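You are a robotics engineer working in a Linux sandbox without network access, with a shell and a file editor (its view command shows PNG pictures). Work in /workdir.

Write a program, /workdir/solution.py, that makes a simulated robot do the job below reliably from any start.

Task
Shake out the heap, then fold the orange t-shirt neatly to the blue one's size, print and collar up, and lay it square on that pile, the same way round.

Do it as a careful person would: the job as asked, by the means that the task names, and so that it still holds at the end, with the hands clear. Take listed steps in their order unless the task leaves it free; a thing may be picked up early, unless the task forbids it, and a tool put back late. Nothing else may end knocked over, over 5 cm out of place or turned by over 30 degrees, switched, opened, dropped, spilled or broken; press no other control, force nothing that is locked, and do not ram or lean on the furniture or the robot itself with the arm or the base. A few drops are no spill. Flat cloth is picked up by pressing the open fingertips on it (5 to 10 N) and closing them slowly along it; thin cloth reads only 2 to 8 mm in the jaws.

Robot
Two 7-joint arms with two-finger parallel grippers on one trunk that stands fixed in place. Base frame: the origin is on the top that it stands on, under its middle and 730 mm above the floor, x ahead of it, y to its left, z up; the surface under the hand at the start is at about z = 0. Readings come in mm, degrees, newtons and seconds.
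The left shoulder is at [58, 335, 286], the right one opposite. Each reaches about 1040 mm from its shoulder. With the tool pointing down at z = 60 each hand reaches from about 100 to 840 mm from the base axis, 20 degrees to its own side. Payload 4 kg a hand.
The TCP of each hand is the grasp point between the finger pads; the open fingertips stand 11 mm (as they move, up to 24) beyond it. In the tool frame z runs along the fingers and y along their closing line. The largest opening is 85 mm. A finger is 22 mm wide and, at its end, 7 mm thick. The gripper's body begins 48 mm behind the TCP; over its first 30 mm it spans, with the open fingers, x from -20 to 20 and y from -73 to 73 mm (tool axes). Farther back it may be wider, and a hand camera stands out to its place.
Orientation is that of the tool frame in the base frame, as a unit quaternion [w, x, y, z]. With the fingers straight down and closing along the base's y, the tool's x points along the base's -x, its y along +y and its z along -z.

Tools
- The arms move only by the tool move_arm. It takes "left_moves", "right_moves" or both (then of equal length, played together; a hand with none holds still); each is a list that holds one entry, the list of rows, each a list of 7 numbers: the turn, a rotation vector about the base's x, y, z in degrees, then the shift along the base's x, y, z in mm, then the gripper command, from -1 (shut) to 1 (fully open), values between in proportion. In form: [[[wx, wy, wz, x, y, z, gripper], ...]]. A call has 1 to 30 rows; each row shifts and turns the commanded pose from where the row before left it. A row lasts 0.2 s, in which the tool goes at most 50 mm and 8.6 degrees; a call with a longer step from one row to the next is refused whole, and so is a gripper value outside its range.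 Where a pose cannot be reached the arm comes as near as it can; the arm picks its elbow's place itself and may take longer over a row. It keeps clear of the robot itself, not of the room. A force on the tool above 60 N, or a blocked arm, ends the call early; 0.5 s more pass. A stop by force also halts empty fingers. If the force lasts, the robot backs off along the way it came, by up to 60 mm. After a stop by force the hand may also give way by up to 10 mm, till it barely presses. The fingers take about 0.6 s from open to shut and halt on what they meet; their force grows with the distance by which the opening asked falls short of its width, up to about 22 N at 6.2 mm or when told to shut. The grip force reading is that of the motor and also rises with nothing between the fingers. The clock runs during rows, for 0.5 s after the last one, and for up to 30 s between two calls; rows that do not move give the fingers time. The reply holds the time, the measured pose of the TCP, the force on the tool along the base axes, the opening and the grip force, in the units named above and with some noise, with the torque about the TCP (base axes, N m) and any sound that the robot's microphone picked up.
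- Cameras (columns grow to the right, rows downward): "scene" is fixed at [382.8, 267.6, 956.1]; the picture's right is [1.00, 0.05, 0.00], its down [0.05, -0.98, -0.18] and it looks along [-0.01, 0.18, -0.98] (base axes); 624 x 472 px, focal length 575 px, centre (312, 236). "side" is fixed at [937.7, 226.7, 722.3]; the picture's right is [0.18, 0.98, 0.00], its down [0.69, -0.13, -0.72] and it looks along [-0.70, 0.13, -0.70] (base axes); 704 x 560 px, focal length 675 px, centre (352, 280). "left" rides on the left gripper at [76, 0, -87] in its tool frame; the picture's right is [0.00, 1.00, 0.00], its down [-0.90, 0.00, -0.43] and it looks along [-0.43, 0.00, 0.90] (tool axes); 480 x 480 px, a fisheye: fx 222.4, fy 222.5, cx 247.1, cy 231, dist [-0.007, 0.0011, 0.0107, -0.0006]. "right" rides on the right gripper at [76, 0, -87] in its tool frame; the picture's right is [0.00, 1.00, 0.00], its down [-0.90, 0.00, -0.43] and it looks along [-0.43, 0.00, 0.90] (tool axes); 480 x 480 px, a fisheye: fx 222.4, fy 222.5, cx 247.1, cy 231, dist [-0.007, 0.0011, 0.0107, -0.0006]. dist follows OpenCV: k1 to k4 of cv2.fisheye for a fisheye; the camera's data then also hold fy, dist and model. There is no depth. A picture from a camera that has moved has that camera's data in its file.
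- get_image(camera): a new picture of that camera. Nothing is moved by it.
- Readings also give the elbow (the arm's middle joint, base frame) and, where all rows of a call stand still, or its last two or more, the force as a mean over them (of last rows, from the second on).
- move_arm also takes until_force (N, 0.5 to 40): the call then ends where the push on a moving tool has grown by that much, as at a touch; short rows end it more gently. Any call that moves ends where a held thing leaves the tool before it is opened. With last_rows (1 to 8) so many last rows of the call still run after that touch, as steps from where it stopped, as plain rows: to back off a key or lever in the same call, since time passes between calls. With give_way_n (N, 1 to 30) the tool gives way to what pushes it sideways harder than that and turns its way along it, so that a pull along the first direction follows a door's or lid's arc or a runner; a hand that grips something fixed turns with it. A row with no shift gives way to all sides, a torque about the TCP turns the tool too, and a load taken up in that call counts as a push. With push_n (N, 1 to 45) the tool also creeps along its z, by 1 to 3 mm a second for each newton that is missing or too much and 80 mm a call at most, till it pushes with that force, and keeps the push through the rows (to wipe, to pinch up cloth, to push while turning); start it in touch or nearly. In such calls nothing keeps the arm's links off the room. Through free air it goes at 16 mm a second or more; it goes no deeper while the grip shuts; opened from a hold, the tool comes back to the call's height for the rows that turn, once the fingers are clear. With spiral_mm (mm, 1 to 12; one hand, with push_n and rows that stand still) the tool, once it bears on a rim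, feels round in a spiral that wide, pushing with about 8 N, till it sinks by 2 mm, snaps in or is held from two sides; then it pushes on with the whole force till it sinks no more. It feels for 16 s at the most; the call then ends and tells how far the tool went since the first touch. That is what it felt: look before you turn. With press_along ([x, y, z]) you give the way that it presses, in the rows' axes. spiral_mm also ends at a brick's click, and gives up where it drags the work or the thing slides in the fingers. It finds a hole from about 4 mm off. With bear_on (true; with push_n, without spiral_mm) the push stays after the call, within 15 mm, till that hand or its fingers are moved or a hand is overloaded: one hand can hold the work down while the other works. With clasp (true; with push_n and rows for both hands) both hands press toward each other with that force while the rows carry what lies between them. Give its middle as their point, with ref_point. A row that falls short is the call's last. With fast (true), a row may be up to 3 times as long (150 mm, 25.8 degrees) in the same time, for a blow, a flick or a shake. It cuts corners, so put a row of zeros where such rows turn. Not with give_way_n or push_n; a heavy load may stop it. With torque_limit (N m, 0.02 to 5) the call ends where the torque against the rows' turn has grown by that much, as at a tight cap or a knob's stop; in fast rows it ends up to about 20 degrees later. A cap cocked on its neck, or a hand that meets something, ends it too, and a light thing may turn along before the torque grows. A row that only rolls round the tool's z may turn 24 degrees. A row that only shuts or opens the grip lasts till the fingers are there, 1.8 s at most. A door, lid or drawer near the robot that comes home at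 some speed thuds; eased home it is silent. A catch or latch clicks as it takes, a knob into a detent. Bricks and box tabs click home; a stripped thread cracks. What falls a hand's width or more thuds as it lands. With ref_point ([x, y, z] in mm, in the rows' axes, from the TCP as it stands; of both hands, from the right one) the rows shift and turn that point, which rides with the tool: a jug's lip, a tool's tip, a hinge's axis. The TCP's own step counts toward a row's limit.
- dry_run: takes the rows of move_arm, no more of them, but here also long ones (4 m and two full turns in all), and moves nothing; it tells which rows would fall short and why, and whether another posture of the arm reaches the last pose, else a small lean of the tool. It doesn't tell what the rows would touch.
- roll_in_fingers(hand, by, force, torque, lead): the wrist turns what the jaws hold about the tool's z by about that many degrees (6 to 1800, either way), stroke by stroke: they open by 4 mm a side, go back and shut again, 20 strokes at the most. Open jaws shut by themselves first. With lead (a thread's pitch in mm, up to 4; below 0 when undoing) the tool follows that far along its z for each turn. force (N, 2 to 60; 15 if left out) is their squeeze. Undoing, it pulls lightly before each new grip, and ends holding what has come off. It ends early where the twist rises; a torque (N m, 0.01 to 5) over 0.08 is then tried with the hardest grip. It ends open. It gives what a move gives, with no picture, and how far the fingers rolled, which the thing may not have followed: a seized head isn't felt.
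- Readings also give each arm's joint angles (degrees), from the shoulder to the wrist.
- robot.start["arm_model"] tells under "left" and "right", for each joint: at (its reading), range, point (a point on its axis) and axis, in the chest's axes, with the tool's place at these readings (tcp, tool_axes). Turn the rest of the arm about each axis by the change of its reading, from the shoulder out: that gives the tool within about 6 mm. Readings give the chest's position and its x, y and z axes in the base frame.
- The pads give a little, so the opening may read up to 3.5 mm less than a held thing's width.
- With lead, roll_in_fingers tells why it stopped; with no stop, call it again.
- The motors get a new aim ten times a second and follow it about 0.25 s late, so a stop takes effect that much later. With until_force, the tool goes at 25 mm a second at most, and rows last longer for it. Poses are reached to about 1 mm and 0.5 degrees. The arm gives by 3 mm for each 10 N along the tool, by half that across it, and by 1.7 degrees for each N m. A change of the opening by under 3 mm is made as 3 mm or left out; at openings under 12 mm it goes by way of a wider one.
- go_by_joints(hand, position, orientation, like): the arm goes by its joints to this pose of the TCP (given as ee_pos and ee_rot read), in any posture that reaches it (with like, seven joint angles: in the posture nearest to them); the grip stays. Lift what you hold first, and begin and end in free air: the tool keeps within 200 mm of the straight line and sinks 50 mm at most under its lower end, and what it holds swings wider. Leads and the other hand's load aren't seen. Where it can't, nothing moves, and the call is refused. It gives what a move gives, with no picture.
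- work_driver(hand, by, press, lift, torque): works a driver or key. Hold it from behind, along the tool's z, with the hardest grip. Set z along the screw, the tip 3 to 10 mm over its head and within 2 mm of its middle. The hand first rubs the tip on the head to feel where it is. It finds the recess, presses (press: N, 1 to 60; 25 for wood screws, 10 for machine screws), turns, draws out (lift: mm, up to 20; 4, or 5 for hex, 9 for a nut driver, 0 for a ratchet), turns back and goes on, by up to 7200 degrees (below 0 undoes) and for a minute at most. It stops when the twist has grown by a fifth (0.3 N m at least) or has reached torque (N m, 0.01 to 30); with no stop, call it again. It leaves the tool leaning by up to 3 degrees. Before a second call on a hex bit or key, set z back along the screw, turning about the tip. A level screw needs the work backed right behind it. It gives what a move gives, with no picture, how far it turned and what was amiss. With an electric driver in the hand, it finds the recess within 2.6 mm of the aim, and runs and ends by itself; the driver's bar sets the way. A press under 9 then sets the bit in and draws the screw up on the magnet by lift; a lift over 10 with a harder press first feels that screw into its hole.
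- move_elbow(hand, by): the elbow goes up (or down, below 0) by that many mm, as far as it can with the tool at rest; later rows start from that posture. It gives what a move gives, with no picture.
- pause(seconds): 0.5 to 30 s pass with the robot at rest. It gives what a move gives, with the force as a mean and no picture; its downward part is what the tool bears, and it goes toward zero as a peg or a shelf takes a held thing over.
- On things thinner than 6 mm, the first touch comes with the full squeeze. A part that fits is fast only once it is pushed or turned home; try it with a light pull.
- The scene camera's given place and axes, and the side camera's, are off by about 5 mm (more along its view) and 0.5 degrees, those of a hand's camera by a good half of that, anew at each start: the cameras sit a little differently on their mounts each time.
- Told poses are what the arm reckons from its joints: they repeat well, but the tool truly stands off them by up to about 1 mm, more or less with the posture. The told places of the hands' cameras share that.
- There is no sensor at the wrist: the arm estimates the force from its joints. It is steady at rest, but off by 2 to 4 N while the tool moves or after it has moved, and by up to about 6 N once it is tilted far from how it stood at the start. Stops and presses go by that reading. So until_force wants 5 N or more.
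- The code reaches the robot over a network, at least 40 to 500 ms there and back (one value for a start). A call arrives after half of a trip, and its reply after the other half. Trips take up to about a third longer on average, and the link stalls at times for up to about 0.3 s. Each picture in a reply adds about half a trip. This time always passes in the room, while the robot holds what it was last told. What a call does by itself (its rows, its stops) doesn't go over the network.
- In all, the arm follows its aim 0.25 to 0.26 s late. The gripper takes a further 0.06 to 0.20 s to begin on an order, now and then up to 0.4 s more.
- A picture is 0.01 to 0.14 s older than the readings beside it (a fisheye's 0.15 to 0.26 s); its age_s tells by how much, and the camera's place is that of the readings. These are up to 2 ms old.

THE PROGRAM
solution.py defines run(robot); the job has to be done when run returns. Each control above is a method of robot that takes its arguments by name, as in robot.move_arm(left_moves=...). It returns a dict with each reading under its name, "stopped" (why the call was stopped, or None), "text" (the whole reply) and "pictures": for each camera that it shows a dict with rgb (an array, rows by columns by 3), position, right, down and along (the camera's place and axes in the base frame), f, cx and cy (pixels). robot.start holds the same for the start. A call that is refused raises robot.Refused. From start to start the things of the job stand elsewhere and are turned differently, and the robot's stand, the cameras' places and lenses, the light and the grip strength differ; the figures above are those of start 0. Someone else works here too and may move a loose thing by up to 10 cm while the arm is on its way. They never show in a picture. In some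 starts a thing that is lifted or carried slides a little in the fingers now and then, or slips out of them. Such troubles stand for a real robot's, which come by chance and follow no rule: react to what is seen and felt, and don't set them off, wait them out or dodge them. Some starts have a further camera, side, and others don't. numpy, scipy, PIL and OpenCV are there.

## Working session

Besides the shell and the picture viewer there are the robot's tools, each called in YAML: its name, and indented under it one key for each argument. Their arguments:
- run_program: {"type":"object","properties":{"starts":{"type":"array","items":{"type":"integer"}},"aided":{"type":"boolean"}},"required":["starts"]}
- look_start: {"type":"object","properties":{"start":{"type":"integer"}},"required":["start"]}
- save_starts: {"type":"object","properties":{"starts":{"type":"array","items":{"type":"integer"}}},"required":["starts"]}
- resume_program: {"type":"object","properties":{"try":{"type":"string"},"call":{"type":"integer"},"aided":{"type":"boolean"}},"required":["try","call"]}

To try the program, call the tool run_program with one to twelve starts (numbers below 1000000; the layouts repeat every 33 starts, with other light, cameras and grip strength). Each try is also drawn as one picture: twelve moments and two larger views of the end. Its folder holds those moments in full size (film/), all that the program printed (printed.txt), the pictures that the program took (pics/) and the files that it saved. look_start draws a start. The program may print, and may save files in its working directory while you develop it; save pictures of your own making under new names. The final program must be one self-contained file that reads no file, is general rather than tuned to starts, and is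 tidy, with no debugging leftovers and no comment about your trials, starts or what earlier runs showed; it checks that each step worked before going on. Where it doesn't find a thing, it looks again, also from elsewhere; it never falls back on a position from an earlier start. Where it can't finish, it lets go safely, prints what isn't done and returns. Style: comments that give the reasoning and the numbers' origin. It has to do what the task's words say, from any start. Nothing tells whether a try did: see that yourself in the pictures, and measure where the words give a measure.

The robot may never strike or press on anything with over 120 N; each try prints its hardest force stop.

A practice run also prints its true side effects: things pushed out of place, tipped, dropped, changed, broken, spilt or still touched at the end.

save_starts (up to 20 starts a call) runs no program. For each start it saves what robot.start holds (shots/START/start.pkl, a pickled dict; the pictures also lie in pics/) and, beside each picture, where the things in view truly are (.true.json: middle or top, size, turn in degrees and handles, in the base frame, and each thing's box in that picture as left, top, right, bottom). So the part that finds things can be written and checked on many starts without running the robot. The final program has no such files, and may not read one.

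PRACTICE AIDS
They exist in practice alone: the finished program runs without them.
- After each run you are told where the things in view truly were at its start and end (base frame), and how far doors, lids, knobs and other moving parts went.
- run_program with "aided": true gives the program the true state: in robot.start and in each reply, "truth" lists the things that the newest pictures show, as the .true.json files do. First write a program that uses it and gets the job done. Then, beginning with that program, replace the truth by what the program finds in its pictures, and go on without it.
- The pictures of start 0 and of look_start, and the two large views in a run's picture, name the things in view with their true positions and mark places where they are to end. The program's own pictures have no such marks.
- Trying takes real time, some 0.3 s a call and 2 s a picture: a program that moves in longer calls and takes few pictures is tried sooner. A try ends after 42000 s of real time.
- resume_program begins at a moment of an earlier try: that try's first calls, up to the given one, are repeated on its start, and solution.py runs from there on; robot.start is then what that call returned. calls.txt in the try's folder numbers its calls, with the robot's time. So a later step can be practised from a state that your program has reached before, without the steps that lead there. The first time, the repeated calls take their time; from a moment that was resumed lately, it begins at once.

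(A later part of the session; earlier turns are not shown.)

```bash
cd /workdir; cat src/f_job.py
```

```text
# ---------------------------------------------------------------- the job

# How far the shirt hangs under the fingertips when held by one tip, by both sleeves, by the hem.
HANG_BY_TIP, HANG_BY_SLEEVES, HANG_BY_HEM = 480.0, 305.0, SHIRT_LENGTH - BITE
SLEEVE_SPAN = 2 * (CUFF_TOP[0] - 5)
# Points of the flat shirt and the room that each needs; a cuff may lap over what is beside it.
SHIRT_POINTS = covering(SHIRT)
SHIRT_MARGINS = np.interp(np.abs(SHIRT_POINTS[:, 0]), (ARMPIT[0], CUFF_LOW[0], CUFF_TOP[0]), (20, -10, -50))
ONE_HANDED = 5.0
TIME_LIMIT = 1200.0


class Job:
    def __init__(self, robot):
        self.arms = Arms(robot)
        self.scene = Scene(robot, self.arms)
        self.shirt_at = MIDDLE
        self.pile = None
        self.pile_home = None  # where the pile belongs, once it has been pushed aside
        # Where pinches have missed and where the collar has been laid; the same step there would end the same.
        self.missed = self.laid = np.empty((0, 2))

    # ------------------------------------------------------------ gripping and letting go

    def touch_down(self, plan):
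        """Play a plan up to its touch; returns how much higher than planned each hand is."""
        arms, hands = self.arms, np.flatnonzero(pinching_hands(plan))
        near, touch = plan[:, TOUCH].copy(), plan[:, TOUCH]
        near[hands, Z] += PILE_TOP + 6  # from here on slowly, in case the pile was pushed under the hand
        arms.must_follow(arms.approach(track(plan[:, HOVER], near)), (TRAVEL, TRAVEL, 30), fast=True)
        if max(map(arms.twisted, hands)) > 70:  # such an arm would run into its joints' ends later on
            arms.must_follow(plan[:, [HOVER]])
            for hand in hands:
                arms.settle(hand, altered(plan[hand, HOVER], z=200))
            arms.must_follow(track(plan[:, HOVER], near), 30)
        idle = [arms.read(hand, "ft_force")[Z] for hand in (0, 1)]
        for _ in range(2):  # the force is only estimated, so a first stop may be a false one
            if arms.follow(track(touch), 5, until_force=14) or (arms.aim - touch)[hands, Z].max() < 12:
                break
        for _ in range(5):
            # Each hand ends where its force says, whatever the cloth under it turned out to be.
            goal = arms.aim.copy()
            for hand in hands:
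                force = arms.read(hand, "ft_force")[Z] - idle[hand]
                above = goal[hand, Z] - touch[hand, Z]
                goal[hand, Z] += -min(above, 8) if force < 3 and above > 2 else (force - PRESS) * GIVE
            if np.abs(goal - arms.aim).max() < 1.3:
                break
            arms.must_follow(track(goal), 4)
        if (goal - touch)[hands, Z].max() > 16:
            raise Setback("the fingers came down on something else than the shirt")
        return (goal[:, Z] - touch[:, Z]).clip(-4, None)

    def pinch(self, plan):
        """Play a plan up to its shut jaws, and check that they hold cloth."""
        self.missed = np.vstack([self.missed, plan[pinching_hands(plan), TOUCH, XY]])
        higher = self.touch_down(plan)
        self.arms.must_follow(track(altered(plan[:, SHUT], z=plan[:, SHUT, Z] + higher)), 3.5)
        self.check_grip()
        self.missed = self.missed[:0]

    def check_grip(self):
        if not all(self.arms.holds(hand) for hand in (0, 1) if self.arms.aim[hand, WIDTH] == 0):
            raise Setback("the fingers hold no cloth")

    def carry(self, plan, stride=48, fast=False):
        self.arms.must_follow(plan, stride, fast)
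        self.check_grip()

    def release(self, plan):
        """Play the three steps that follow the last hold in every track."""
        if not self.arms.follow(plan[:, -3:], (3, 10, 40)):
            self.let_go()

    def shake(self, way):
        top = self.arms.aim
        low = top.copy()
        low[top[:, WIDTH] == 0, XYZ] += [*(30 * way), -100]
        self.carry(track(low, top, top, low, top, top), 110, fast=True)

    def stretch(self, span):
        """Draw the hands apart till the cloth is taut or they are that far apart."""
        arms = self.arms
        line = arms.aim[0, XY] - arms.aim[1, XY]
        apart = np.array([unit(line), -unit(line)])
        if span > length(line) + 6:
            if not arms.follow(track(altered(arms.aim, shift=apart * (span - length(line)) / 2)), 5, until_force=6):
                arms.follow(track(altered(arms.aim, shift=-apart * 6)))
            self.check_grip()

    def slide(self, plans, routes, cost=0.0):
        """Slide the shirt by the easiest of plans [hands, route]; returns where its route ends."""
        plan, (_, route) = self.arms.easiest(plans, cost)
        plan[:, CARRY:-1, Z] += self.touch_down(plan)[:, None]
        self.arms.must_follow(plan[:, CARRY:], [20] * (len(routes[route]) - 1) + [45])
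        self.shirt_at = routes[route, -1, XY]
        return routes[route, -1]

    def put_down(self, hands):
        """Lower the cloth that hangs from these hands onto the roomiest part of the table."""
        heap, aim = 150 * toward(np.arange(0, 360, 45)), self.arms.aim
        spots = np.unique(self.scene.sites(heap, 8)[0].round(), axis=0)
        over = altered(aim, shift=(spots - aim[hands, XY].mean(0))[:, None])
        plans = np.where(np.isin((0, 1), hands)[:, None, None],
                         track(aim, over, pose(over[..., XY], BOARD_TOP + 20, over[..., HEADING])), PARKED[:, None])
        plan, (spot,) = self.arms.easiest(plans, self.scene.crowding(spots[:, None] + heap), 3 * MOST_STRAIN)
        self.arms.follow(plan)
        self.shirt_at = spots[spot]

    def let_go(self):
        """Put down whatever is held, open the jaws and raise the hands."""
        arms = self.arms
        holding = [hand for hand in (0, 1) if arms.holds(hand) and arms.aim[hand, Z] > 150]
        with contextlib.suppress(NoRoom):
            if holding:
                self.put_down(holding)
        with contextlib.suppress(NoRoom):
            free = altered(arms.aim, z=arms.aim[:, Z] + 12, width=JAWS)
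            arms.follow(track(free, altered(free, z=np.maximum(free[:, Z], 160))), (3, 40))

    # ------------------------------------------------------------ making space

    def crowded(self):
        """Even at the best place, laying the shirt out and folding it would take several times the arms' limit."""
        origins, axes = self.scene.sites(SHIRT_POINTS, 8, SHIRT_MARGINS)
        grips = [pinch_poses(placed((side * (HEM_CORNER[0] - CORNER_INSET), 0), origins, axes), axes) for side in (1, -1)]
        lays = [track(*grip, *lay_poses(grip[SHUT], grip[SHUT][:, HEADING], grip[SHUT][:, XY], -axes, HANG_BY_HEM, 15))
                for grip in grips]
        cost = (self.arms.rated(either_way(*lays))[1].min(0) + self.folding_strain(origins, axes)
                + self.scene.crowding(placed(SHIRT_POINTS, origins[:, None], axes[:, None]), SHIRT_MARGINS))
        return cost.min() > 5 * MOST_STRAIN

    def push_pile(self, way, distance):
        """Tells whether the push was made to its end."""
        arms = self.arms
        arms.obstacles.pop()  # the last of them is the pile
        try:
            plan, _ = arms.easiest(alone(push_track(self.pile, way, distance)))
            arms.must_follow(arms.approach(plan[:, [HOVER]]), TRAVEL, fast=True)
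            # The pile slides under a few newtons, so far more means that something else is met.
            arms.must_follow(plan[:, TOUCH:-2], 15, until_force=20)
            self.pile.centre = self.pile.centre + way * distance
            self.scene.blue = filled(self.pile.corners())
            arms.must_follow(plan[:, -2:], 40)
            return True
        except Setback:
            self.let_go()
            return False
        finally:
            self.scene.map_obstacles()

    def push_pile_aside(self, cloth):
        """Push the pile away from the robot, as far as it can be used and brought back; tells whether it went."""
        pile = self.pile = self.scene.find_pile()
        way = pile.nearest_way(pile.centre)
        distances = np.arange(10, 181, 10)
        shifts = distances[:, None, None] * way
        rims = resampled(pile.corners(), 20) + shifts
        behind = pile.centre + way * (pile.size[1] / 2 + 11 + PUSH_LEAD) + shifts
        # It may stand out over the table's edge by a third of the way to its middle. To lay a shirt
        # on it both hands lean, which adds 190 mm to their reach; to push it back one stands upright.
        allowed = ((lookup(self.scene.edge, rims).min(1) > -40) & (lookup(cloth.depth, rims).max(1) < 10)
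                   & (length(pile.centre + shifts - SHOULDERS[:, XY]).max(1) < FARTHEST + 190)
                   & (length(behind - SHOULDERS[:, XY]).min(1) < FARTHEST + 10))
        distance = (distances * allowed.cumprod()).max()
        if distance < 80:
            return False
        if self.pile_home is None:
            self.pile_home = pile.centre
        return self.push_pile(way, distance)

    def put_pile_back(self, packet):
        """The packet rides on the pile and hides it, so it has to show where the pile is."""
        hidden = self.pile.centre - packet.centre
        for _ in range(4):
            off = self.pile_home - self.pile.centre
            if length(off) < 30:
                self.pile_home = None
                return
            way = self.pile.nearest_way(off)
            self.push_pile(way, off @ way)
            self.shirt_at = self.pile.centre
            self.pile.centre = self.check_top().centre + hidden
        raise Stuck("the shirt lies folded on the pile, but that can't be pushed back")

    # ------------------------------------------------------------ shaking out

    def trail_plan(self, hand):
        """A plan that lays the cloth in one hand out in a line whose far end the other hand reaches."""
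        def plans_at(ends, ways):
            heading = azimuth(hand, ends) + wrap(bearing(ways) + 90 - azimuth(hand, ends), 180)
            own = track(*lay_poses(self.arms.aim[hand], heading, ends, ways, HANG_BY_TIP, wipe=10))
            # The far end comes to lie up to 50 mm to either side.
            tips = [placed((side, -HANG_BY_TIP - 10), ends, ways) for side in (-50, 50)]
            second = np.stack([both(hand, own[:, -4:-3], track(*pinch_poses(tip, ways))) for tip in tips])
            girth = 50 * right_of(ways)[:, None]
            cost = self.arms.rated(second)[1].clip(0, 40).mean(0) / 2 + 1 + ways[:, 1] * (1 if hand else -1)
            return (both(hand, own, PARKED[1 - hand])[None],
                    cost + self.scene.snagging(own[:, 1:3, XY] - girth, own[:, 1:3, XY] + girth))

        shape = covering([(0, 0), (70, -130), (80, -300), (50, -HANG_BY_TIP - 30),
                          (-50, -HANG_BY_TIP - 30), (-80, -300), (-70, -130)])
        return self.scene.best_site(shape, np.where(shape[:, 1] < -200, 20, 0), plans_at)

    def lift_off_pile(self, mask):
        """Take the shirt where both fingers stand on top of the pile, so that they don't push it."""
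        middle = MAP_XY.reshape(-1, 2)[depth_inside(mask & self.scene.blue).argmax()]
        ways = toward(np.arange(0, 180, 30))
        self.pinch(self.arms.easiest(alone(track(*pinch_poses(middle - 12 * ways, ways, 1, ground=PILE_TOP + 3))))[0])
        self.carry(track(altered(self.arms.aim, z=PARKED[:, Z] + 80)))
        self.let_go()

    def trail_out(self, tips, outward, cost=0.0):
        """Lift the cloth by one of its tips, shake it and trail it out.

        Returns the hand, which still holds, and the cloth's far tip with its outward direction.
        """
        cost = cost + self.scene.crowding((tips + 15 * outward)[:, None], 10)
        cost = cost + 6 * (length(tips[:, None] - self.missed) < 40).sum(-1)
        reach = np.array([length(tips - shoulder[XY]) / 1000 for shoulder in SHOULDERS])
        plan, (hand, _, _) = self.arms.easiest(alone(tip_tracks(tips, outward)), cost + SKEW_COSTS[:, None] + reach[:, None])
        self.pinch(plan)
        plan, way = self.trail_plan(hand)
        self.carry(plan[:, :2], 60, fast=True)
        self.shake(way)
        self.carry(plan[:, 2:-3])
        held = self.arms.aim[hand, XY]
        self.shirt_at = held - way * HANG_BY_TIP / 2
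        views = self.scene.look(held - way * 0.8 * HANG_BY_TIP, [1 - hand])
        mask = agreed(views, "orange", CLOTH_EDGE, self.scene.table)
        if area(mask) < 80 ** 2:
            raise Setback("the shirt is not where it was trailed out")
        tips, outward, _ = Cloth(views, mask, CLOTH_EDGE).tips()
        far = length(tips - held).argmax()
        return hand, tips[far], outward[far]

    def lay_out(self, plan, way, span):
        """Pinch, lift the cloth in both hands, stretch and shake it, and lay it down."""
        self.pinch(plan)
        line = unit(plan[0, HANGING, XY] - plan[1, HANGING, XY])
        apart = np.array([[line], [-line]]) / 2

        def as_held(steps):
            spans = [length(q[0, XY] - q[1, XY]) for q in (self.arms.aim, plan[:, HANGING])]
            return altered(steps, shift=apart * min(spans[0] - spans[1], 0))

        self.carry(np.concatenate([plan[:, [LIFTED]], as_held(plan[:, [HANGING]])], 1), 60, fast=True)
        self.stretch(span)
        self.shake(way)
        rest = as_held(plan[:, TOUCHDOWN:])
        self.shirt_at = rest[:, [0, -4], XY].mean((0, 1))
        self.carry(rest[:, :-3], (40, 36, 22))
        self.release(rest)

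    def spread(self, pinches, cost):
        """Stretch the shirt between two far corners and lay it down; returns them and the way it was laid."""
        grips = pinches[self.arms.easiest(pinches, cost)[1]]

        def plans_at(ends, ways):
            lines = right_of(ways) * np.where(ways[:, :1] > 0, -1, 1)
            plans = pair_plans(grips, ends, ways, lines, SLEEVE_SPAN, HANG_BY_SLEEVES, wipe=10)
            hems = ends - ways * (HANG_BY_SLEEVES + 10)
            second = both(0, *(track(*pinch_poses(hems + side * lines * HEM_CORNER[0], ways)) for side in (1, -1)))
            hanging = plans[:, :, HANGING:TOUCHDOWN + 1, XY]
            return plans[None], self.arms.rated(second)[1] + self.scene.snagging(hanging[:, 0], hanging[:, 1])

        top = SLEEVE_SPAN / 2
        shape = covering([(top, 0), (ARMPIT[0], -80), (HEM_CORNER[0], -HANG_BY_SLEEVES - 30),
                          (-HEM_CORNER[0], -HANG_BY_SLEEVES - 30), (-ARMPIT[0], -80), (-top, 0)])
        plan, way = self.scene.best_site(shape, np.where(shape[:, 1] < -200, 15, 0), plans_at)
        self.lay_out(plan, way, SLEEVE_SPAN + 40)
        return plan[:, LAID, XY], way

    def spread_heap(self, cloth):
        """Find two far corners of the cloth by trailing it out, and spread it by them."""
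        tips, outward, bluntness = cloth.tips()
        hand, tip, outward = self.trail_out(tips, outward, 60 * bluntness - 50 * length(tips - cloth.centre) / length(tips - cloth.centre).max())
        # From a sleeve or a hem corner the far tip is 470 mm or more away.
< truncated lines 279-328 >
...nches[:, 1, SHUT, XY]) @ right_of(inward)) * (-1 if cloth.print_up else 1)
        span = 2 * (HEM_CORNER[0] - CORNER_INSET)

        def plans_at(origins, axes):
            plans = [pair_plans(grips, origins + axes * BITE, -axes, side * right_of(axes), span, HANG_BY_HEM, wipe)
                     for wipe in (WIPE, 15) for grips, side in zip(pinches, sides)]
            hanging = [placed([(side * CUFF_LOW[0], SHIRT_LENGTH + DRAG)], origins[:, None], axes[:, None]) for side in (1, -1)]
            cost = self.folding_strain(origins, axes) + self.scene.snagging(*hanging)
            cost = cost + excess(80 - length((origins + axes * SHIRT_LENGTH)[:, None] - self.laid), 0, 30).sum(-1)
            if not cloth.print_up:  # it may only be covered, and then the hem has to be taken once more
                ends = [placed((side * (HEM_CORNER[0] + 5), -15), origins, axes) for side in (1, -1)]
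                again = either_way(hem_track(*ends, axes), hem_track(*ends[::-1], axes))
                cost = cost + (self.arms.rated(again)[1].min(0) - 4).clip(0, 8)
            return np.array(plans), np.add.outer((0, 0, 5, 5), cost)

        plan, axis = self.scene.best_site(SHIRT_POINTS, SHIRT_MARGINS, plans_at)
        self.laid = np.vstack([self.laid, plan[:, LAID, XY].mean(0) + axis * HANG_BY_HEM])
        self.lay_out(plan, -axis, length(plan[0, HANGING, XY] - plan[1, HANGING, XY]))
        return None, axis

    def shake_out(self):
        """Work on the shirt till it has been laid flat with its print down."""
        held = collar_way = None
        hem_lays, crowded = 0, None
        while self.arms.reading["time"] < TIME_LIMIT:
            cloth = self.scene.find_cloth(self.shirt_at)
            self.shirt_at = cloth.centre
            self.pile = self.scene.pile or self.pile or self.scene.find_pile()
            if cloth.flat() and not cloth.print_up and collar_way is not None:
                return cloth
            if area(cloth.mask & self.scene.blue) > 0.4 * area(cloth.mask):
                if self.arms.reading["time"] > TIME_LIMIT - 300:
                    break  # no time to fold it anew, so it had better stay as it is
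                self.lift_off_pile(cloth.mask)
                continue
            crowded = self.crowded() if crowded is None else crowded
            if crowded and self.push_pile_aside(cloth):
                crowded = None
                continue
            # The steps that the cloth offers, the most useful first. A tangle that one laying by
            # the hem has left far from the shirt's outline sits in the hem itself.
            steps = [(self.lay_by_hem, cloth, *hem) for hem in cloth.hems()[:1] if hem_lays < (6 if cloth.overlap > 0.83 else 1)]
            if held is not None and not steps:
                steps.append((self.spread_again, cloth, held, collar_way))
            for step, *arguments in steps + [(self.spread_heap, cloth)]:
                before = self.arms.reading
                try:
                    held, collar_way = step(*arguments)
                    hem_lays = hem_lays + (0.5 if collar_way is None else 1) if step == self.lay_by_hem else 0
                    break
                except NoRoom:
                    if self.arms.reading is not before or step == self.spread_heap:
                        raise
        raise Stuck("the shirt does not lie neatly folded on the pile, and the time is up")

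    # ------------------------------------------------------------ folding

    def cramped(self, plans):
        """A cost for plans that pinch at the table's very edge or against a thing on it."""
        return (self.scene.crowding(plans[..., [TOUCH], XY], 35) * pinching_hands(plans)).max(-1)

    def make_room(self, cloth, plans, cost=0.0):
        """Slide the shirt, as little as will do, to where the arms can play one of the plans."""
        middle = (0, SHIRT_LENGTH / 2)
        start = np.r_[placed(middle, cloth.origin, cloth.axis), bearing(cloth.axis)]
        shape = local(resampled(outline(cloth.mask), 25), start[XY], cloth.axis)

        def routes_to(origins, axes):
            moves = np.c_[origins - start[XY], wrap(bearing(axes) - start[2])]
            return start + moves[:, None] * np.linspace(0, 1, 5)[:, None]

        def effort(routes):
            return length((routes[:, -1] - start) / (40, 40, 12))

        def cost_at(origins, axes):
            routes = routes_to(origins, axes)
            moved = moved_plans(plans, start, routes[:, -1])
            ease = self.arms.rated(moved)[1] + self.cramped(moved)
            ease = (ease + 4 * np.maximum(ease - MOST_STRAIN / 2, 0) + cost).reshape(len(moved), -1).min(1)
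            blocked = excess(self.scene.least_room(shape, start) - self.scene.room_along(shape, routes), 0, 2)
            return ease + blocked + effort(routes)

        shifts = np.vstack([[0, 0], *(radius * toward(np.arange(0, 360, 45)) for radius in (50, 120, 220))])
        goals = np.empty((0, 5))
        for turns in ((0, -25, 25, -55, 55, -90, 90), (-130, 130, -170, 170)):
            origins, axes, crowding = self.scene.good_sites(shape, 15, cost_at, start[XY] + np.tile(shifts, (len(turns), 1)),
                                                            toward(start[2] + np.repeat(turns, len(shifts))))
            goals = np.vstack([goals, np.c_[origins, axes, cost_at(origins, axes) + crowding]])
            if goals[:, 4].min() < 2 * MOST_STRAIN:
                break
        origins, axes, costs = goals[:, :2], goals[:, 2:4], goals[:, 4]
        if costs.min() > 6 * MOST_STRAIN or effort(routes_to(origins, axes))[costs.argmin()] < 0.2:
            raise NoRoom("the table has no place for the next step")
        # Under one hand the cloth buckles, so it takes two, and they may have to go part of the way at a time.
        shares = np.array([1, 0.6, 0.3])
        routes = routes_to(origins, axes)[costs.argsort()[:24]]
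        costs = np.sort(costs)[:24] + (1 - shares[:, None]) * (25 + 2 * effort(routes))
        routes = np.concatenate([start + share * (routes - start) for share in shares])
        pairs = [pair for pair in PRESS_PAIRS if lookup(depth_inside(cloth.mask), placed(pair, start[XY], cloth.axis)).min() > 45]
        if not pairs:
            raise NoRoom("the shirt lies too crumpled to be slid")
        slides = np.concatenate([either_way(*(slide_track(routes, 3, at) for at in pair)) for pair in pairs])
        goal = self.slide(slides, routes, costs.ravel() + np.repeat(length(np.mean(pairs, 1)) / 30, 2)[:, None])
        cloth.axis = toward(goal[2])
        cloth.origin = goal[XY] - placed(middle, 0, cloth.axis)

    def make_fold(self, cloth, plans, cost=0.0):
        """Make the easiest of the folds, or else make room for it; tells whether it was made."""
        if (self.arms.rated(plans)[1] + self.cramped(plans)).min() > MOST_STRAIN:
            self.make_room(cloth, plans, cost)
            return False
        plan, _ = self.arms.easiest(plans, cost + self.cramped(plans))
        self.pinch(plan)
        self.carry(plan[:, CARRY:-3], 24)
        self.release(plan)
        return True

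    def fold_side(self, cloth, side, crease, first):
        """Fold in whatever lies beyond a crease, and keep the cloth's patch, origin and axis up to date.

        Returns how far from the axis the folded side lies at the chest.
        """
        hem_home = None
        for _ in range(6):
            cells = local(MAP_XY[cloth.mask], cloth.origin, cloth.axis) * (side, 1)
            out, along = cells.T
            hem = (out > crease + 12) & (along < 100)
            # With the hem still out, a folded sleeve leaves the side lying aslant.
            sleeve = (out > crease + (50 if hem.any() else 25)) & (along > ARMPIT[1] - 20)
            points = []
            if sleeve.any():
                tip = along[sleeve & (out > out[sleeve].max() - 25)].mean()
                points.append(2 * [(np.percentile(out[np.abs(along - tip) < 10], 99.5), tip)])
            if hem.any():
                corner = along[hem][(out - along)[hem].argmax()] + CORNER_INSET
                point = (np.percentile(out[np.abs(along - corner) < 10], 99.5), corner)
                hem_home = hem_home or point
                points.append([point, hem_home])
            if not points:
                return ((out > 0) & (np.abs(along - 290) < 90)).sum() * CELL ** 2 / 180
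            insets = np.array([0, SLEEVE_INSET][:1 + sleeve.any()])
            main = np.array([flap_track(cloth.origin, cloth.axis, side, crease, *points[0], inset) for inset in insets])
            others = [flap_track(cloth.origin, cloth.axis, side, crease, *pair) for pair in points[1:]]
            plans = np.concatenate([alone(main), *(either_way(main, other) for other in others)])
            self.make_fold(cloth, plans, np.add.outer(ONE_HANDED * (np.arange(len(plans)) < 2), insets / 6))
            _, cloth.mask = self.scene.find_orange(self.shirt_at, 2 * CLOTH_EDGE)
            unfolded = (np.abs(SHIRT_RIM[:, 0]) < crease - 15) | (ON_BODY & (SHIRT_RIM[:, 0] * side < 0) & first)
            cloth.origin, cloth.axis = matched(cloth.origin, cloth.axis, cKDTree(outline(cloth.mask)), unfolded)
        raise Setback("a side does not stay folded")

    def fold(self, cloth):
        """Fold the flat shirt to the pile's size, which brings the print up."""
        freer = min((1, -1), key=lambda side: self.side_strain(cloth.origin, cloth.axis, side))
        half_width = self.pile.size[0] / 2
        # The last fold spreads each side by 4 mm. The second side makes up for some of the first one's error.
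        lacking = half_width - 4 - self.fold_side(cloth, freer, half_width, True)
        self.fold_side(cloth, -freer, half_width + np.clip(0.6 * lacking, -6, 6), False)
        for _ in range(7):
            strip = Box(cloth.mask, cloth.axis)
            cloth.origin, cloth.axis = strip.point(0, -0.5), strip.axis
            (shoulders, width), (hem, _) = strip.section(0.38), strip.section(-0.38)
            inward = unit(hem - shoulders)
            plans = cross_fold_plans(shoulders - inward * 0.12 * strip.size[1], inward, np.clip(width / 2, 80, 100), self.pile.size[1])
            if self.make_fold(cloth, plans):
                self.shirt_at = strip.point(0, -0.25)
                return
            _, cloth.mask = self.scene.find_orange(self.shirt_at, 2 * CLOTH_EDGE)
        raise Setback("the arms have no room for the last fold")

    # ------------------------------------------------------------ stacking

    def find_packet(self, ground, tolerance):
        """The folded shirt, which has to be neat and within a tolerance of the pile's size."""
        z = ground + 3 * CLOTH_EDGE
        views, mask = self.scene.find_orange(self.shirt_at, z)
        packet = find_folded(views, "orange", z, mask)
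        if not packet or packet.sticks_out > 15 or np.abs(packet.size - self.pile.size).max() > tolerance:
            raise Setback("the shirt is not folded neatly")
        return packet, views

    def slide_packet(self, packet):
        """Slide the packet to where both hands can take it, or as far toward that as one hand can."""
        shape, start = resampled(packet.shape(), 25), np.r_[packet.centre, bearing(packet.axis)]

        def cost_at(centres, axes):
            effort = length(np.c_[centres - packet.centre, angle_between(axes, packet.axis)] / (100, 100, 40))
            return effort + 2 * self.least_strain(stack_plans(centres, axes, packet.size, self.pile, TOUCHDOWNS[0]))

        centres, axes, crowding = self.scene.good_sites(shape, 60, cost_at, *self.scene.sites(shape, 3, 60))
        routes, cost = self.scene.routes(shape, start, np.c_[centres, bearing(axes)], cost_at(centres, axes) + crowding)
        self.slide(alone(slide_track(routes, PACKET_LAYERS - 1)), routes, cost)

    def lay_on_pile(self, plan):
        self.pinch(plan)
        self.carry(plan[:, CARRY:-7], 30)
        # A brisk turn at the pile's far edge swings the fold outward just as it comes down.
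        self.carry(plan[:, -7:-3], (45, 40, 20, 14))
        self.release(plan)
        self.shirt_at = self.pile.centre

    def misfit(self, packet):
        """How far the packet's corners lie from the pile's edges."""
        return np.abs(local(packet.corners(), self.pile.centre, self.pile.axis) - self.pile.shape()).max()

    def check_top(self):
        """The shirt on the pile, which has to be neat and to hide the blue one."""
        packet, views = self.find_packet(PILE_TOP, 22)
        # The pile may have been moved since it was last seen. The first 15 mm of it that stand out lie in shade.
        bare = opened(agreed(views, "blue", PILE_TOP - 6, depth_inside(packet.mask) > -30), 12) & self.scene.table
        if (bare & (depth_inside(filled(packet.corners())) < -10)).any():
            raise Setback("the folded shirt does not cover the pile")
        # On a smooth top the print's middle is 150 to 160 mm from the collar's end.
        if (packet.point(0, 0.5) - packet.print_at) @ packet.axis < 143:
            raise Setback("the collar end is tucked under")
        return packet

    def check_stack(self):
        packet = self.check_top()
        if self.misfit(packet) > 22:
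            raise Setback("the folded shirt does not lie square on the pile")
        return packet

    def stack(self):
        for most_strain in np.linspace(9, 2 * MOST_STRAIN, 5):
            packet, _ = self.find_packet(0, 27)  # carrying it still evens out its size
            self.pile = self.scene.find_pile()
            plans = np.array([stack_plans(packet.centre, packet.axis, packet.size, self.pile, touchdown)
                              for touchdown in TOUCHDOWNS])
            with contextlib.suppress(NoRoom):
                plan, _ = self.arms.easiest(plans, TOUCHDOWNS.max(1, keepdims=True) / 12 + STACK_LEANS[:, 2] / 8,
                                            max(most_strain, MOST_STRAIN))
                if strain(plan[:, :CARRY], self.arms.obstacles) + self.cramped(plan) < most_strain:
                    break
            self.slide_packet(packet)
        else:
            raise Setback("the hands have no room to take the folded shirt")
        self.lay_on_pile(plan)
        packet = self.check_stack()
        if self.pile_home is not None:
            self.put_pile_back(packet)

    def finish(self):
        self.shirt_at = self.scene.survey()
        while True:
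            try:
                self.fold(self.shake_out())
                return self.stack()
            except Setback as setback:
                print(f"Starting over: {setback}.")
                self.let_go()


def run(robot):
    job = Job(robot)
    try:
        job.finish()
    except (Stuck, Setback) as reason:
        job.let_go()
        print(f"Not done: {reason}.")
        if job.pile_home is not None:
            print("The pile was pushed aside to make space and is not back in its place.")
```

```bash
cd /workdir; sed -n 275,332p src/f_job.py
```

```text
        """Find two far corners of the cloth by trailing it out, and spread it by them."""
        tips, outward, bluntness = cloth.tips()
        hand, tip, outward = self.trail_out(tips, outward, 60 * bluntness - 50 * length(tips - cloth.centre) / length(tips - cloth.centre).max())
        # From a sleeve or a hem corner the far tip is 470 mm or more away.
        if length(tip - self.arms.aim[hand, XY]) < 440:
            self.let_go()
            hand, tip, outward = self.trail_out(tip[None], outward[None])
        return self.spread(both(hand, self.arms.aim[hand], tip_tracks(tip, outward)), SKEW_COSTS)

    def spread_again(self, cloth, held, way):
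        """Held by a sleeve and a hem corner, the shirt trails its other sleeve farthest.

        That sleeve lies nearer to the hem corner, so the farther of the two is the first sleeve.
        """
        tips, outward, _ = cloth.tips()
        trailing = (tips @ way).argmin()
        first = length(tips - held[length(held - tips[trailing]).argmax()]).argmin()
        one, other = (tip_tracks(tips[k], outward[k]) for k in sorted((trailing, first), key=lambda k: -tips[k, 1]))
        crossed = np.array([0, 1])[:, None, None]
        return self.spread(either_way(one[:, None], other), np.add.outer(SKEW_COSTS, SKEW_COSTS) + crossed)

    def least_strain(self, plans, extra=0.0):
        """The strain of the easiest of plans [choice, site] at each site."""
        return (self.arms.rated(plans[..., KEY_STEPS, :])[1] + self.cramped(plans) + extra).min(0)

    def side_strain(self, origins, axes, side):
        hem, cuff = (flap_track(origins, axes, side, self.pile.size[0] / 2, point, point)
                     for point in ((HEM_CORNER[0] + 10, 10), CUFF_TOP))
        in_turn = np.maximum(self.least_strain(alone(hem)), self.least_strain(alone(cuff)))
        return np.minimum(self.least_strain(either_way(hem, cuff)), in_turn + ONE_HANDED)

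    def folding_strain(self, origins, axes):
        """How awkward the three folds are for shirts that lie at these places.

        The stiffer the folds have made the shirt, the better it slides to where
        there is room; so the strain of the later ones counts less.
        """
        def eased(cost, scale):
            return scale * np.log1p(cost / scale)

        first, second = np.sort([self.side_strain(origins, axes, side) for side in (1, -1)], 0)
        width, packet_length = self.pile.size
        last = self.least_strain(cross_fold_plans(origins + axes * SHIRT_LENGTH, -axes, width / 2, packet_length))
        return eased(2 * first, 25) + eased(second, 3) + eased(last, 3)

    def lay_by_hem(self, cloth, corners, inward):
        """Take the hem by its corners and lay the shirt flat, print down, where it can be folded."""
        pinches = either_way(hem_track(*corners, inward), hem_track(*corners[::-1], inward))
        if (self.arms.rated(pinches)[1] + self.cramped(pinches)).min() > MOST_STRAIN - 2:
            cloth.origin, cloth.axis = corners.mean(0), inward
            self.make_room(cloth, pinches)
            return None, None
        # The same face stays up if each hand keeps to its side of the shirt's axis.
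        sides = np.sign((pinches[:, 0, SHUT, XY] - pinches[:, 1, SHUT, XY]) @ right_of(inward)) * (-1 if cloth.print_up else 1)
        span = 2 * (HEM_CORNER[0] - CORNER_INSET)

        def plans_at(origins, axes):
            plans = [pair_plans(grips, origins + axes * BITE, -axes, side * right_of(axes), span, HANG_BY_HEM, wipe)
```

```bash
cd /workdir; cat src/e_tracks.py
```

```text
# ---------------------------------------------------------------- the hands' tracks

# A pinch sets one finger this far inside the cloth's edge and the other just outside it.
BITE = 34.0
LAYER = 1.3  # one layer of the cloth under a fingertip
GIVE = 0.3  # the arm yields this many mm for each N along the tool
PRESS = 7.0
TOE = 1.5


def pinch_poses(edge, inward, layers=2, bite=BITE, splay=UPRIGHT, ground=0.0):
    """Above an edge, on it, and shut on it.

    The hand moves inward as the jaws close, so the inner finger stands still and
    the outer one gathers the edge: the rest of the cloth stays where it lies.
    """
    width = 5 * round(bite / 5) + 10
    z = ground + layers * LAYER - PRESS * GIVE + corner_drop(splay)
    # Lean so that the outer finger, which has no cloth under it, comes near the table too.
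    step = max(layers * LAYER - TOE, 0)
    lean = splay + inward * np.degrees(step / width)
    heading = bearing(inward) + 90
    middle = edge + inward * (bite - width / 2)
    return [pose(middle, ground + 120, heading, lean, width), pose(middle, z - step / 2 - shortening(width), heading, lean, width),
            pose(middle + inward * (width / 2 - 2), z - step / 2 + 0.3, heading, lean)]


# A tip can be pinched from somewhat aside too, where the arm has no room for more.
SKEWS = np.array([0, -30, 30, -60, 60, -90, 90])
SKEW_COSTS = np.abs(SKEWS / 25)


def tip_tracks(tips, outward):
    return np.array([track(*pinch_poses(tips - outward * abs(skew) / 5, -toward(bearing(outward) + skew), 3)) for skew in SKEWS])


def lay_poses(grip, heading, end, way, hang, wipe):
    """From a grip up till the cloth hangs free, then down a slope that trails it out behind the hand.

    The slope is flatter than 45 degrees, so the cloth is dragged a little, which
    turns its lowest edge backward and pulls it straight.
    """
    return [altered(grip, z=min(0.75 * hang, 330)),
            pose(end - way * hang, min(hang + 110, 540), heading),
            pose(end - way * (hang + DRAG), hang + 20, heading),
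            pose(end - way * 70, 75, heading),
            *release_poses(end, way, 20, heading, wipe=wipe)]


DRAG = 60
LIFTED, HANGING, TOUCHDOWN, LAID = CARRY, CARRY + 1, CARRY + 2, CARRY + 4
WIPE = 40
# How wide the jaws open to let go. The loop gathered from a stack of layers
# springs apart and stays wedged between them unless they open wide.
NARROW, WIDE = 35, 65


def release_poses(end, way, z, heading, lean=UPRIGHT, width=NARROW, wipe=WIPE):
    """Down, open while going on, and away.

    The rear finger stays nearly in place as the jaws open; going on, it wipes
    the pinched edge over, so that it falls flat.
    """
    return [pose(end, z, heading, lean), pose(end + way * (width / 2 - 7.5), z - 3, heading, lean, width),
            pose(end + way * wipe, z - 6, heading, lean, width),
            pose(end + way * (2.3 * wipe - WIPE), z + 90, heading, lean, max(width, JAWS))]


def pair_plans(grips, ends, ways, lines, span, hang, wipe=WIPE):
    """Plans that take cloth with both hands and lay it along ways, the left hand at +line, the right at -line."""
    before = wrap(bearing(grips[0, SHUT, XY] - grips[1, SHUT, XY]) - 90)
    turn = wrap(bearing(lines) - 90) - before  # the way round in which the arms don't cross
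    return np.stack([track(*grip, *lay_poses(grip[SHUT], grip[SHUT, HEADING] + turn, ends + side * lines * span / 2,
                                             ways, hang, wipe)) for grip, side in zip(grips, (1, -1))], -3)


CORNER_INSET = 15.0  # half a finger's width and the cameras' error


def hem_track(corner, other, inward):
    """The jaws have to close along the shirt; pinched aslant, the hem stays rolled up."""
    return track(*pinch_poses(corner + unit(other - corner) * CORNER_INSET, inward))


KEY_STEPS = [HOVER, TOUCH, SHUT, -2, -1]  # enough of a fold to judge it by
ROUNDING = 10.0  # cloth that a fold's round bend takes up beyond a sharp crease


def fold_track(edge, inward, travel, layers, z, arch, bite=BITE, splay=UPRIGHT, aside=0.0, **release):
    """Take an edge and lay it down 'travel' farther in, on an arc that rises 'arch' above the straight way."""
    grip = pinch_poses(edge, inward, layers, bite, splay)
    heading = grip[SHUT][..., HEADING]
    reach = max(travel / 2 - bite, 5)
    arc = [pose(placed((aside * a / np.pi, travel / 2 - reach * np.cos(a)), edge, inward),
                z * a / np.pi + arch * np.sin(a), heading, splay) for a in np.radians([45, 90, 135])]
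    # Hands that draw the cloth apart on their way go on doing so as they let go.
    end, way = placed((aside, travel / 2 + reach), edge, inward), placed((aside / 40, 1), 0, inward)
    return track(*grip, *arc, *release_poses(end, way, z, heading, splay, **release))


def flap_track(origin, axis, side, half_width, point, home, inset=0.0):
    """Fold a point (out, along) of a side's edge to the mirror image of its home, where it first lay.

    The hem end is made narrower, so that the collar end covers it after the last fold.
    """
    at_hem = point[1] < ARMPIT[1] / 2
    crease = half_width - 8 * at_hem
    move = np.subtract((2 * crease + ROUNDING - home[0], home[1]), point)
    inward = placed(unit(move) * (side, 1), 0, axis)
    travel = length(move) - 2 * inset
    # The arc is too flat to drag the rest along. A wipe would push the sleeve's long flap out of square.
    return fold_track(placed(np.multiply(point, (side, 1)), origin, axis) + inset * inward, inward, travel, 2,
                      22 if at_hem else 28, 0.55 * max(travel / 2 - BITE, 5) + 20, wipe=WIPE if at_hem else 10)


# Where a thing is in the way at a sleeve's tip, the sleeve is pinched this much farther in.
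SLEEVE_INSET = 25.0

# The collar's ends stand out, so the shoulders beside them are taken with a deeper bite.
SHOULDER_BITE = 45.0
# Hands that work side by side lean apart by this much, and may both lean one way besides.
SPLAY = 14.0
COMMON_LEANS = (0, -SPLAY, SPLAY)


ARC, ARC_EXTRA, FOLD_WIDTH, FOLD_Z, FOLD_WIPES = 95.0, 0.0, 60, 36, (45, 20)
def cross_fold_plans(collar, inward, half_width, packet_length):
    """Both hands fold the strip's collar end over its hem end. They take it where the sides lie on it.

    The strip is stiff: on an arc much lower than half the packet's length it pushes the hem half along.
    """
    # The collar's tips end the strip, 8 mm beyond the shoulders. The hands part by 12 mm to keep the top smooth.
    return np.concatenate([
        either_way(*(fold_track(placed((side * (half_width - 20), 8), collar, inward), inward, 2 * (packet_length + ARC_EXTRA), 4, FOLD_Z, ARC + 18 - FOLD_Z / 2,
                                SHOULDER_BITE, right_of(inward) * (lean - side * SPLAY), 6 * side, width=FOLD_WIDTH, wipe=wipe)
                     for side in (1, -1)))
        for wipe in FOLD_WIPES for lean in COMMON_LEANS])


PACKET_LAYERS = 8
# The packet is held this far from its fold, which is 30 mm inside the edge of its shorter hem half.
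HOLD = 143.0
# Where the two hands are, from the pile's far edge, when the hanging packet starts down. Beyond the edge
# is best, for then the packet is drawn straight; but one hand may not reach that far.
TOUCHDOWNS = np.array([(-45, -45), (-45, -20), (-35, 0), (-25, 20), (-10, 35), (5, 50), (20, 65)])
TOUCHDOWNS = np.vstack([TOUCHDOWNS, TOUCHDOWNS[1:, ::-1]])
# The hands' lean aside at the packet and at the pile, and forward where the pile lies close to an arm's column.
STACK_LEANS = np.array(list(itertools.product(COMMON_LEANS, COMMON_LEANS, (0, 30))))
LAY_BACK = 25.0  # the hands lean back by this much as the packet comes down, to reach beyond the pile
LAY_HEIGHT, LAY_SHORT = PILE_TOP + 60, 10.0
STRETCH = 6.0  # each hand draws the packet this much outward, so that it doesn't sag between them
LAY_WIPE = 30.0


def stack_plans(centres, axes, size, pile, touchdown):
    """Both hands lift the packet by its open end and lay it on the pile, fold first.

    Shoulders and hem are held together, so no fold can open.
    """
    half_span, bite = min(size[0], pile.size[0]) / 2 - 23, np.clip(size[1] - 10 - HOLD, 50, 75)
    lines, across = right_of(axes), right_of(pile.axis)  # toward the left hand
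    before = wrap(bearing(lines) - 90) + 90
    turn = wrap(bearing(across) - 90) + 90 - before  # the way round in which the arms don't cross
    folds = centres - axes * size[1] / 2
    goal = pile.centre - pile.axis * (size[1] / 2 - 5)  # hanging makes the packet 10 mm longer
    hang = PILE_TOP + HOLD + 12  # the round fold stretches as it hangs
    taut = half_span + STRETCH
    narrowed = np.sqrt(taut ** 2 - np.ptp(touchdown) ** 2 / 4)

    def hand_track(hand, first_lean, last_lean, forward):
        side, start = (1, -1)[hand], touchdown[hand]
        grip = pinch_poses(folds + axes * (HOLD + bite) + side * half_span * lines, -axes, PACKET_LAYERS, bite,
                           lines * (first_lean - side * SPLAY))
        carried = []
        for share in np.linspace(0, 1, 4):
            line, heading = toward(before + share * turn), grip[SHUT][..., HEADING] + share * turn
            middle = (1 - share) * (folds + 50 * axes) + share * (goal + (touchdown.mean() + 90) * pile.axis)
            lean = line * ((1 - share) * first_lean + share * last_lean - side * SPLAY) + share * (forward - LAY_BACK) * pile.axis
            carried.append(pose(middle + side * (half_span + share * STRETCH) * line, hang + 30, heading, lean))
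        slope = [(narrowed, start, hang + 20), (narrowed, max(start + 5, 10), hang - 26), (taut, HOLD - LAY_SHORT - 25, LAY_HEIGHT + 12)]
        carried += [pose(placed((side * s, t), goal, pile.axis), z, heading, lean) for s, t, z in slope]
        end = within_reach(hand, pose(placed((side * taut, HOLD - LAY_SHORT), goal, pile.axis), LAY_HEIGHT, heading, lean + LAY_BACK * pile.axis))
        # In a leant hand one of the opening fingers sinks; the front one may, once it is past the pile.
        sinks = WIDE / 2 * finger_axis(end)[..., XY] @ pile.axis
        shift, wipe = (15, 15) if forward else (WIDE / 2 - 5, LAY_WIPE)  # next to a column there is no room to wipe
        wipe = wipe * placed((side / 10, 1), 0, pile.axis)
        return track(*grip, *carried, end, altered(end, LAY_HEIGHT + np.abs(sinks), WIDE, shift * pile.axis),
                     altered(end, LAY_HEIGHT + np.maximum(sinks, 0), WIDE, wipe),
                     altered(end, LAY_HEIGHT + 50, WIDE, wipe - 0.7 * forward * pile.axis))

    return np.array([both(0, hand_track(0, *leans), hand_track(1, *leans)) for leans in STACK_LEANS])


# Where two hands may press on the flat or the side-folded shirt, as (across, along) from its middle.
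PRESS_PAIRS = np.array([[(0, -110), (0, 110)], [(0, -160), (0, 160)], [(0, -160), (0, 40)], [(0, -40), (0, 160)],
                        [(-30, -110), (30, 110)], [(30, -110), (-30, 110)], [(-100, 0), (100, 0)]])


def slide_track(routes, layers, at=(0, 0)):
    """Press with wide open jaws on a point of the cloth and slide that along routes [..., step, (x, y, bearing)]."""
    steps = pose(placed(at, routes[..., XY], toward(routes[..., 2])),
                 layers * LAYER - PRESS * GIVE - shortening(85), routes[..., 2], width=85)
    first, last = steps[..., :1, :], steps[..., -1:, :]
    return np.concatenate([altered(first, z=120), first, steps, altered(last, z=120)], -2)


PUSH_LEAD = 30.0  # the fingers come down this far behind the pile; its lower shirt may stick out by 10 mm


def push_track(pile, way, distance):
    """Push the pile along one of its axes. Wide open fingers, 6 mm above the table, keep both shirts straight."""
    touching = pile.centre - way * (np.abs(local(way, 0, pile.axis)) @ pile.size / 2 + 11)  # a finger is 22 mm wide
    low = 6 - shortening(85)
    steps = (-PUSH_LEAD, 120), (-PUSH_LEAD, low), (distance, low), (distance - PUSH_LEAD, low), (distance - PUSH_LEAD, 120)
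    return track(*(pose(touching + way * along, z, bearing(way), width=85) for along, z in steps))


def moved_plans(plans, start, goals):
    """Plans [goal, ...] for cloth that has been slid from start to goals, each (x, y, bearing)."""
    goals = goals.reshape((-1,) + (1,) * (plans.ndim - 1) + (3,))
    old, new = toward(start[2]), toward(goals[..., 2])
    moved = pose(placed(local(plans[..., XY], start[XY], old), goals[..., XY], new), plans[..., Z],
                 plans[..., HEADING] + goals[..., 2] - start[2], placed(local(plans[..., LEAN], 0, old), 0, new),
                 plans[..., WIDTH])
    return np.where(pinching_hands(plans)[..., None, None], moved, plans)
```

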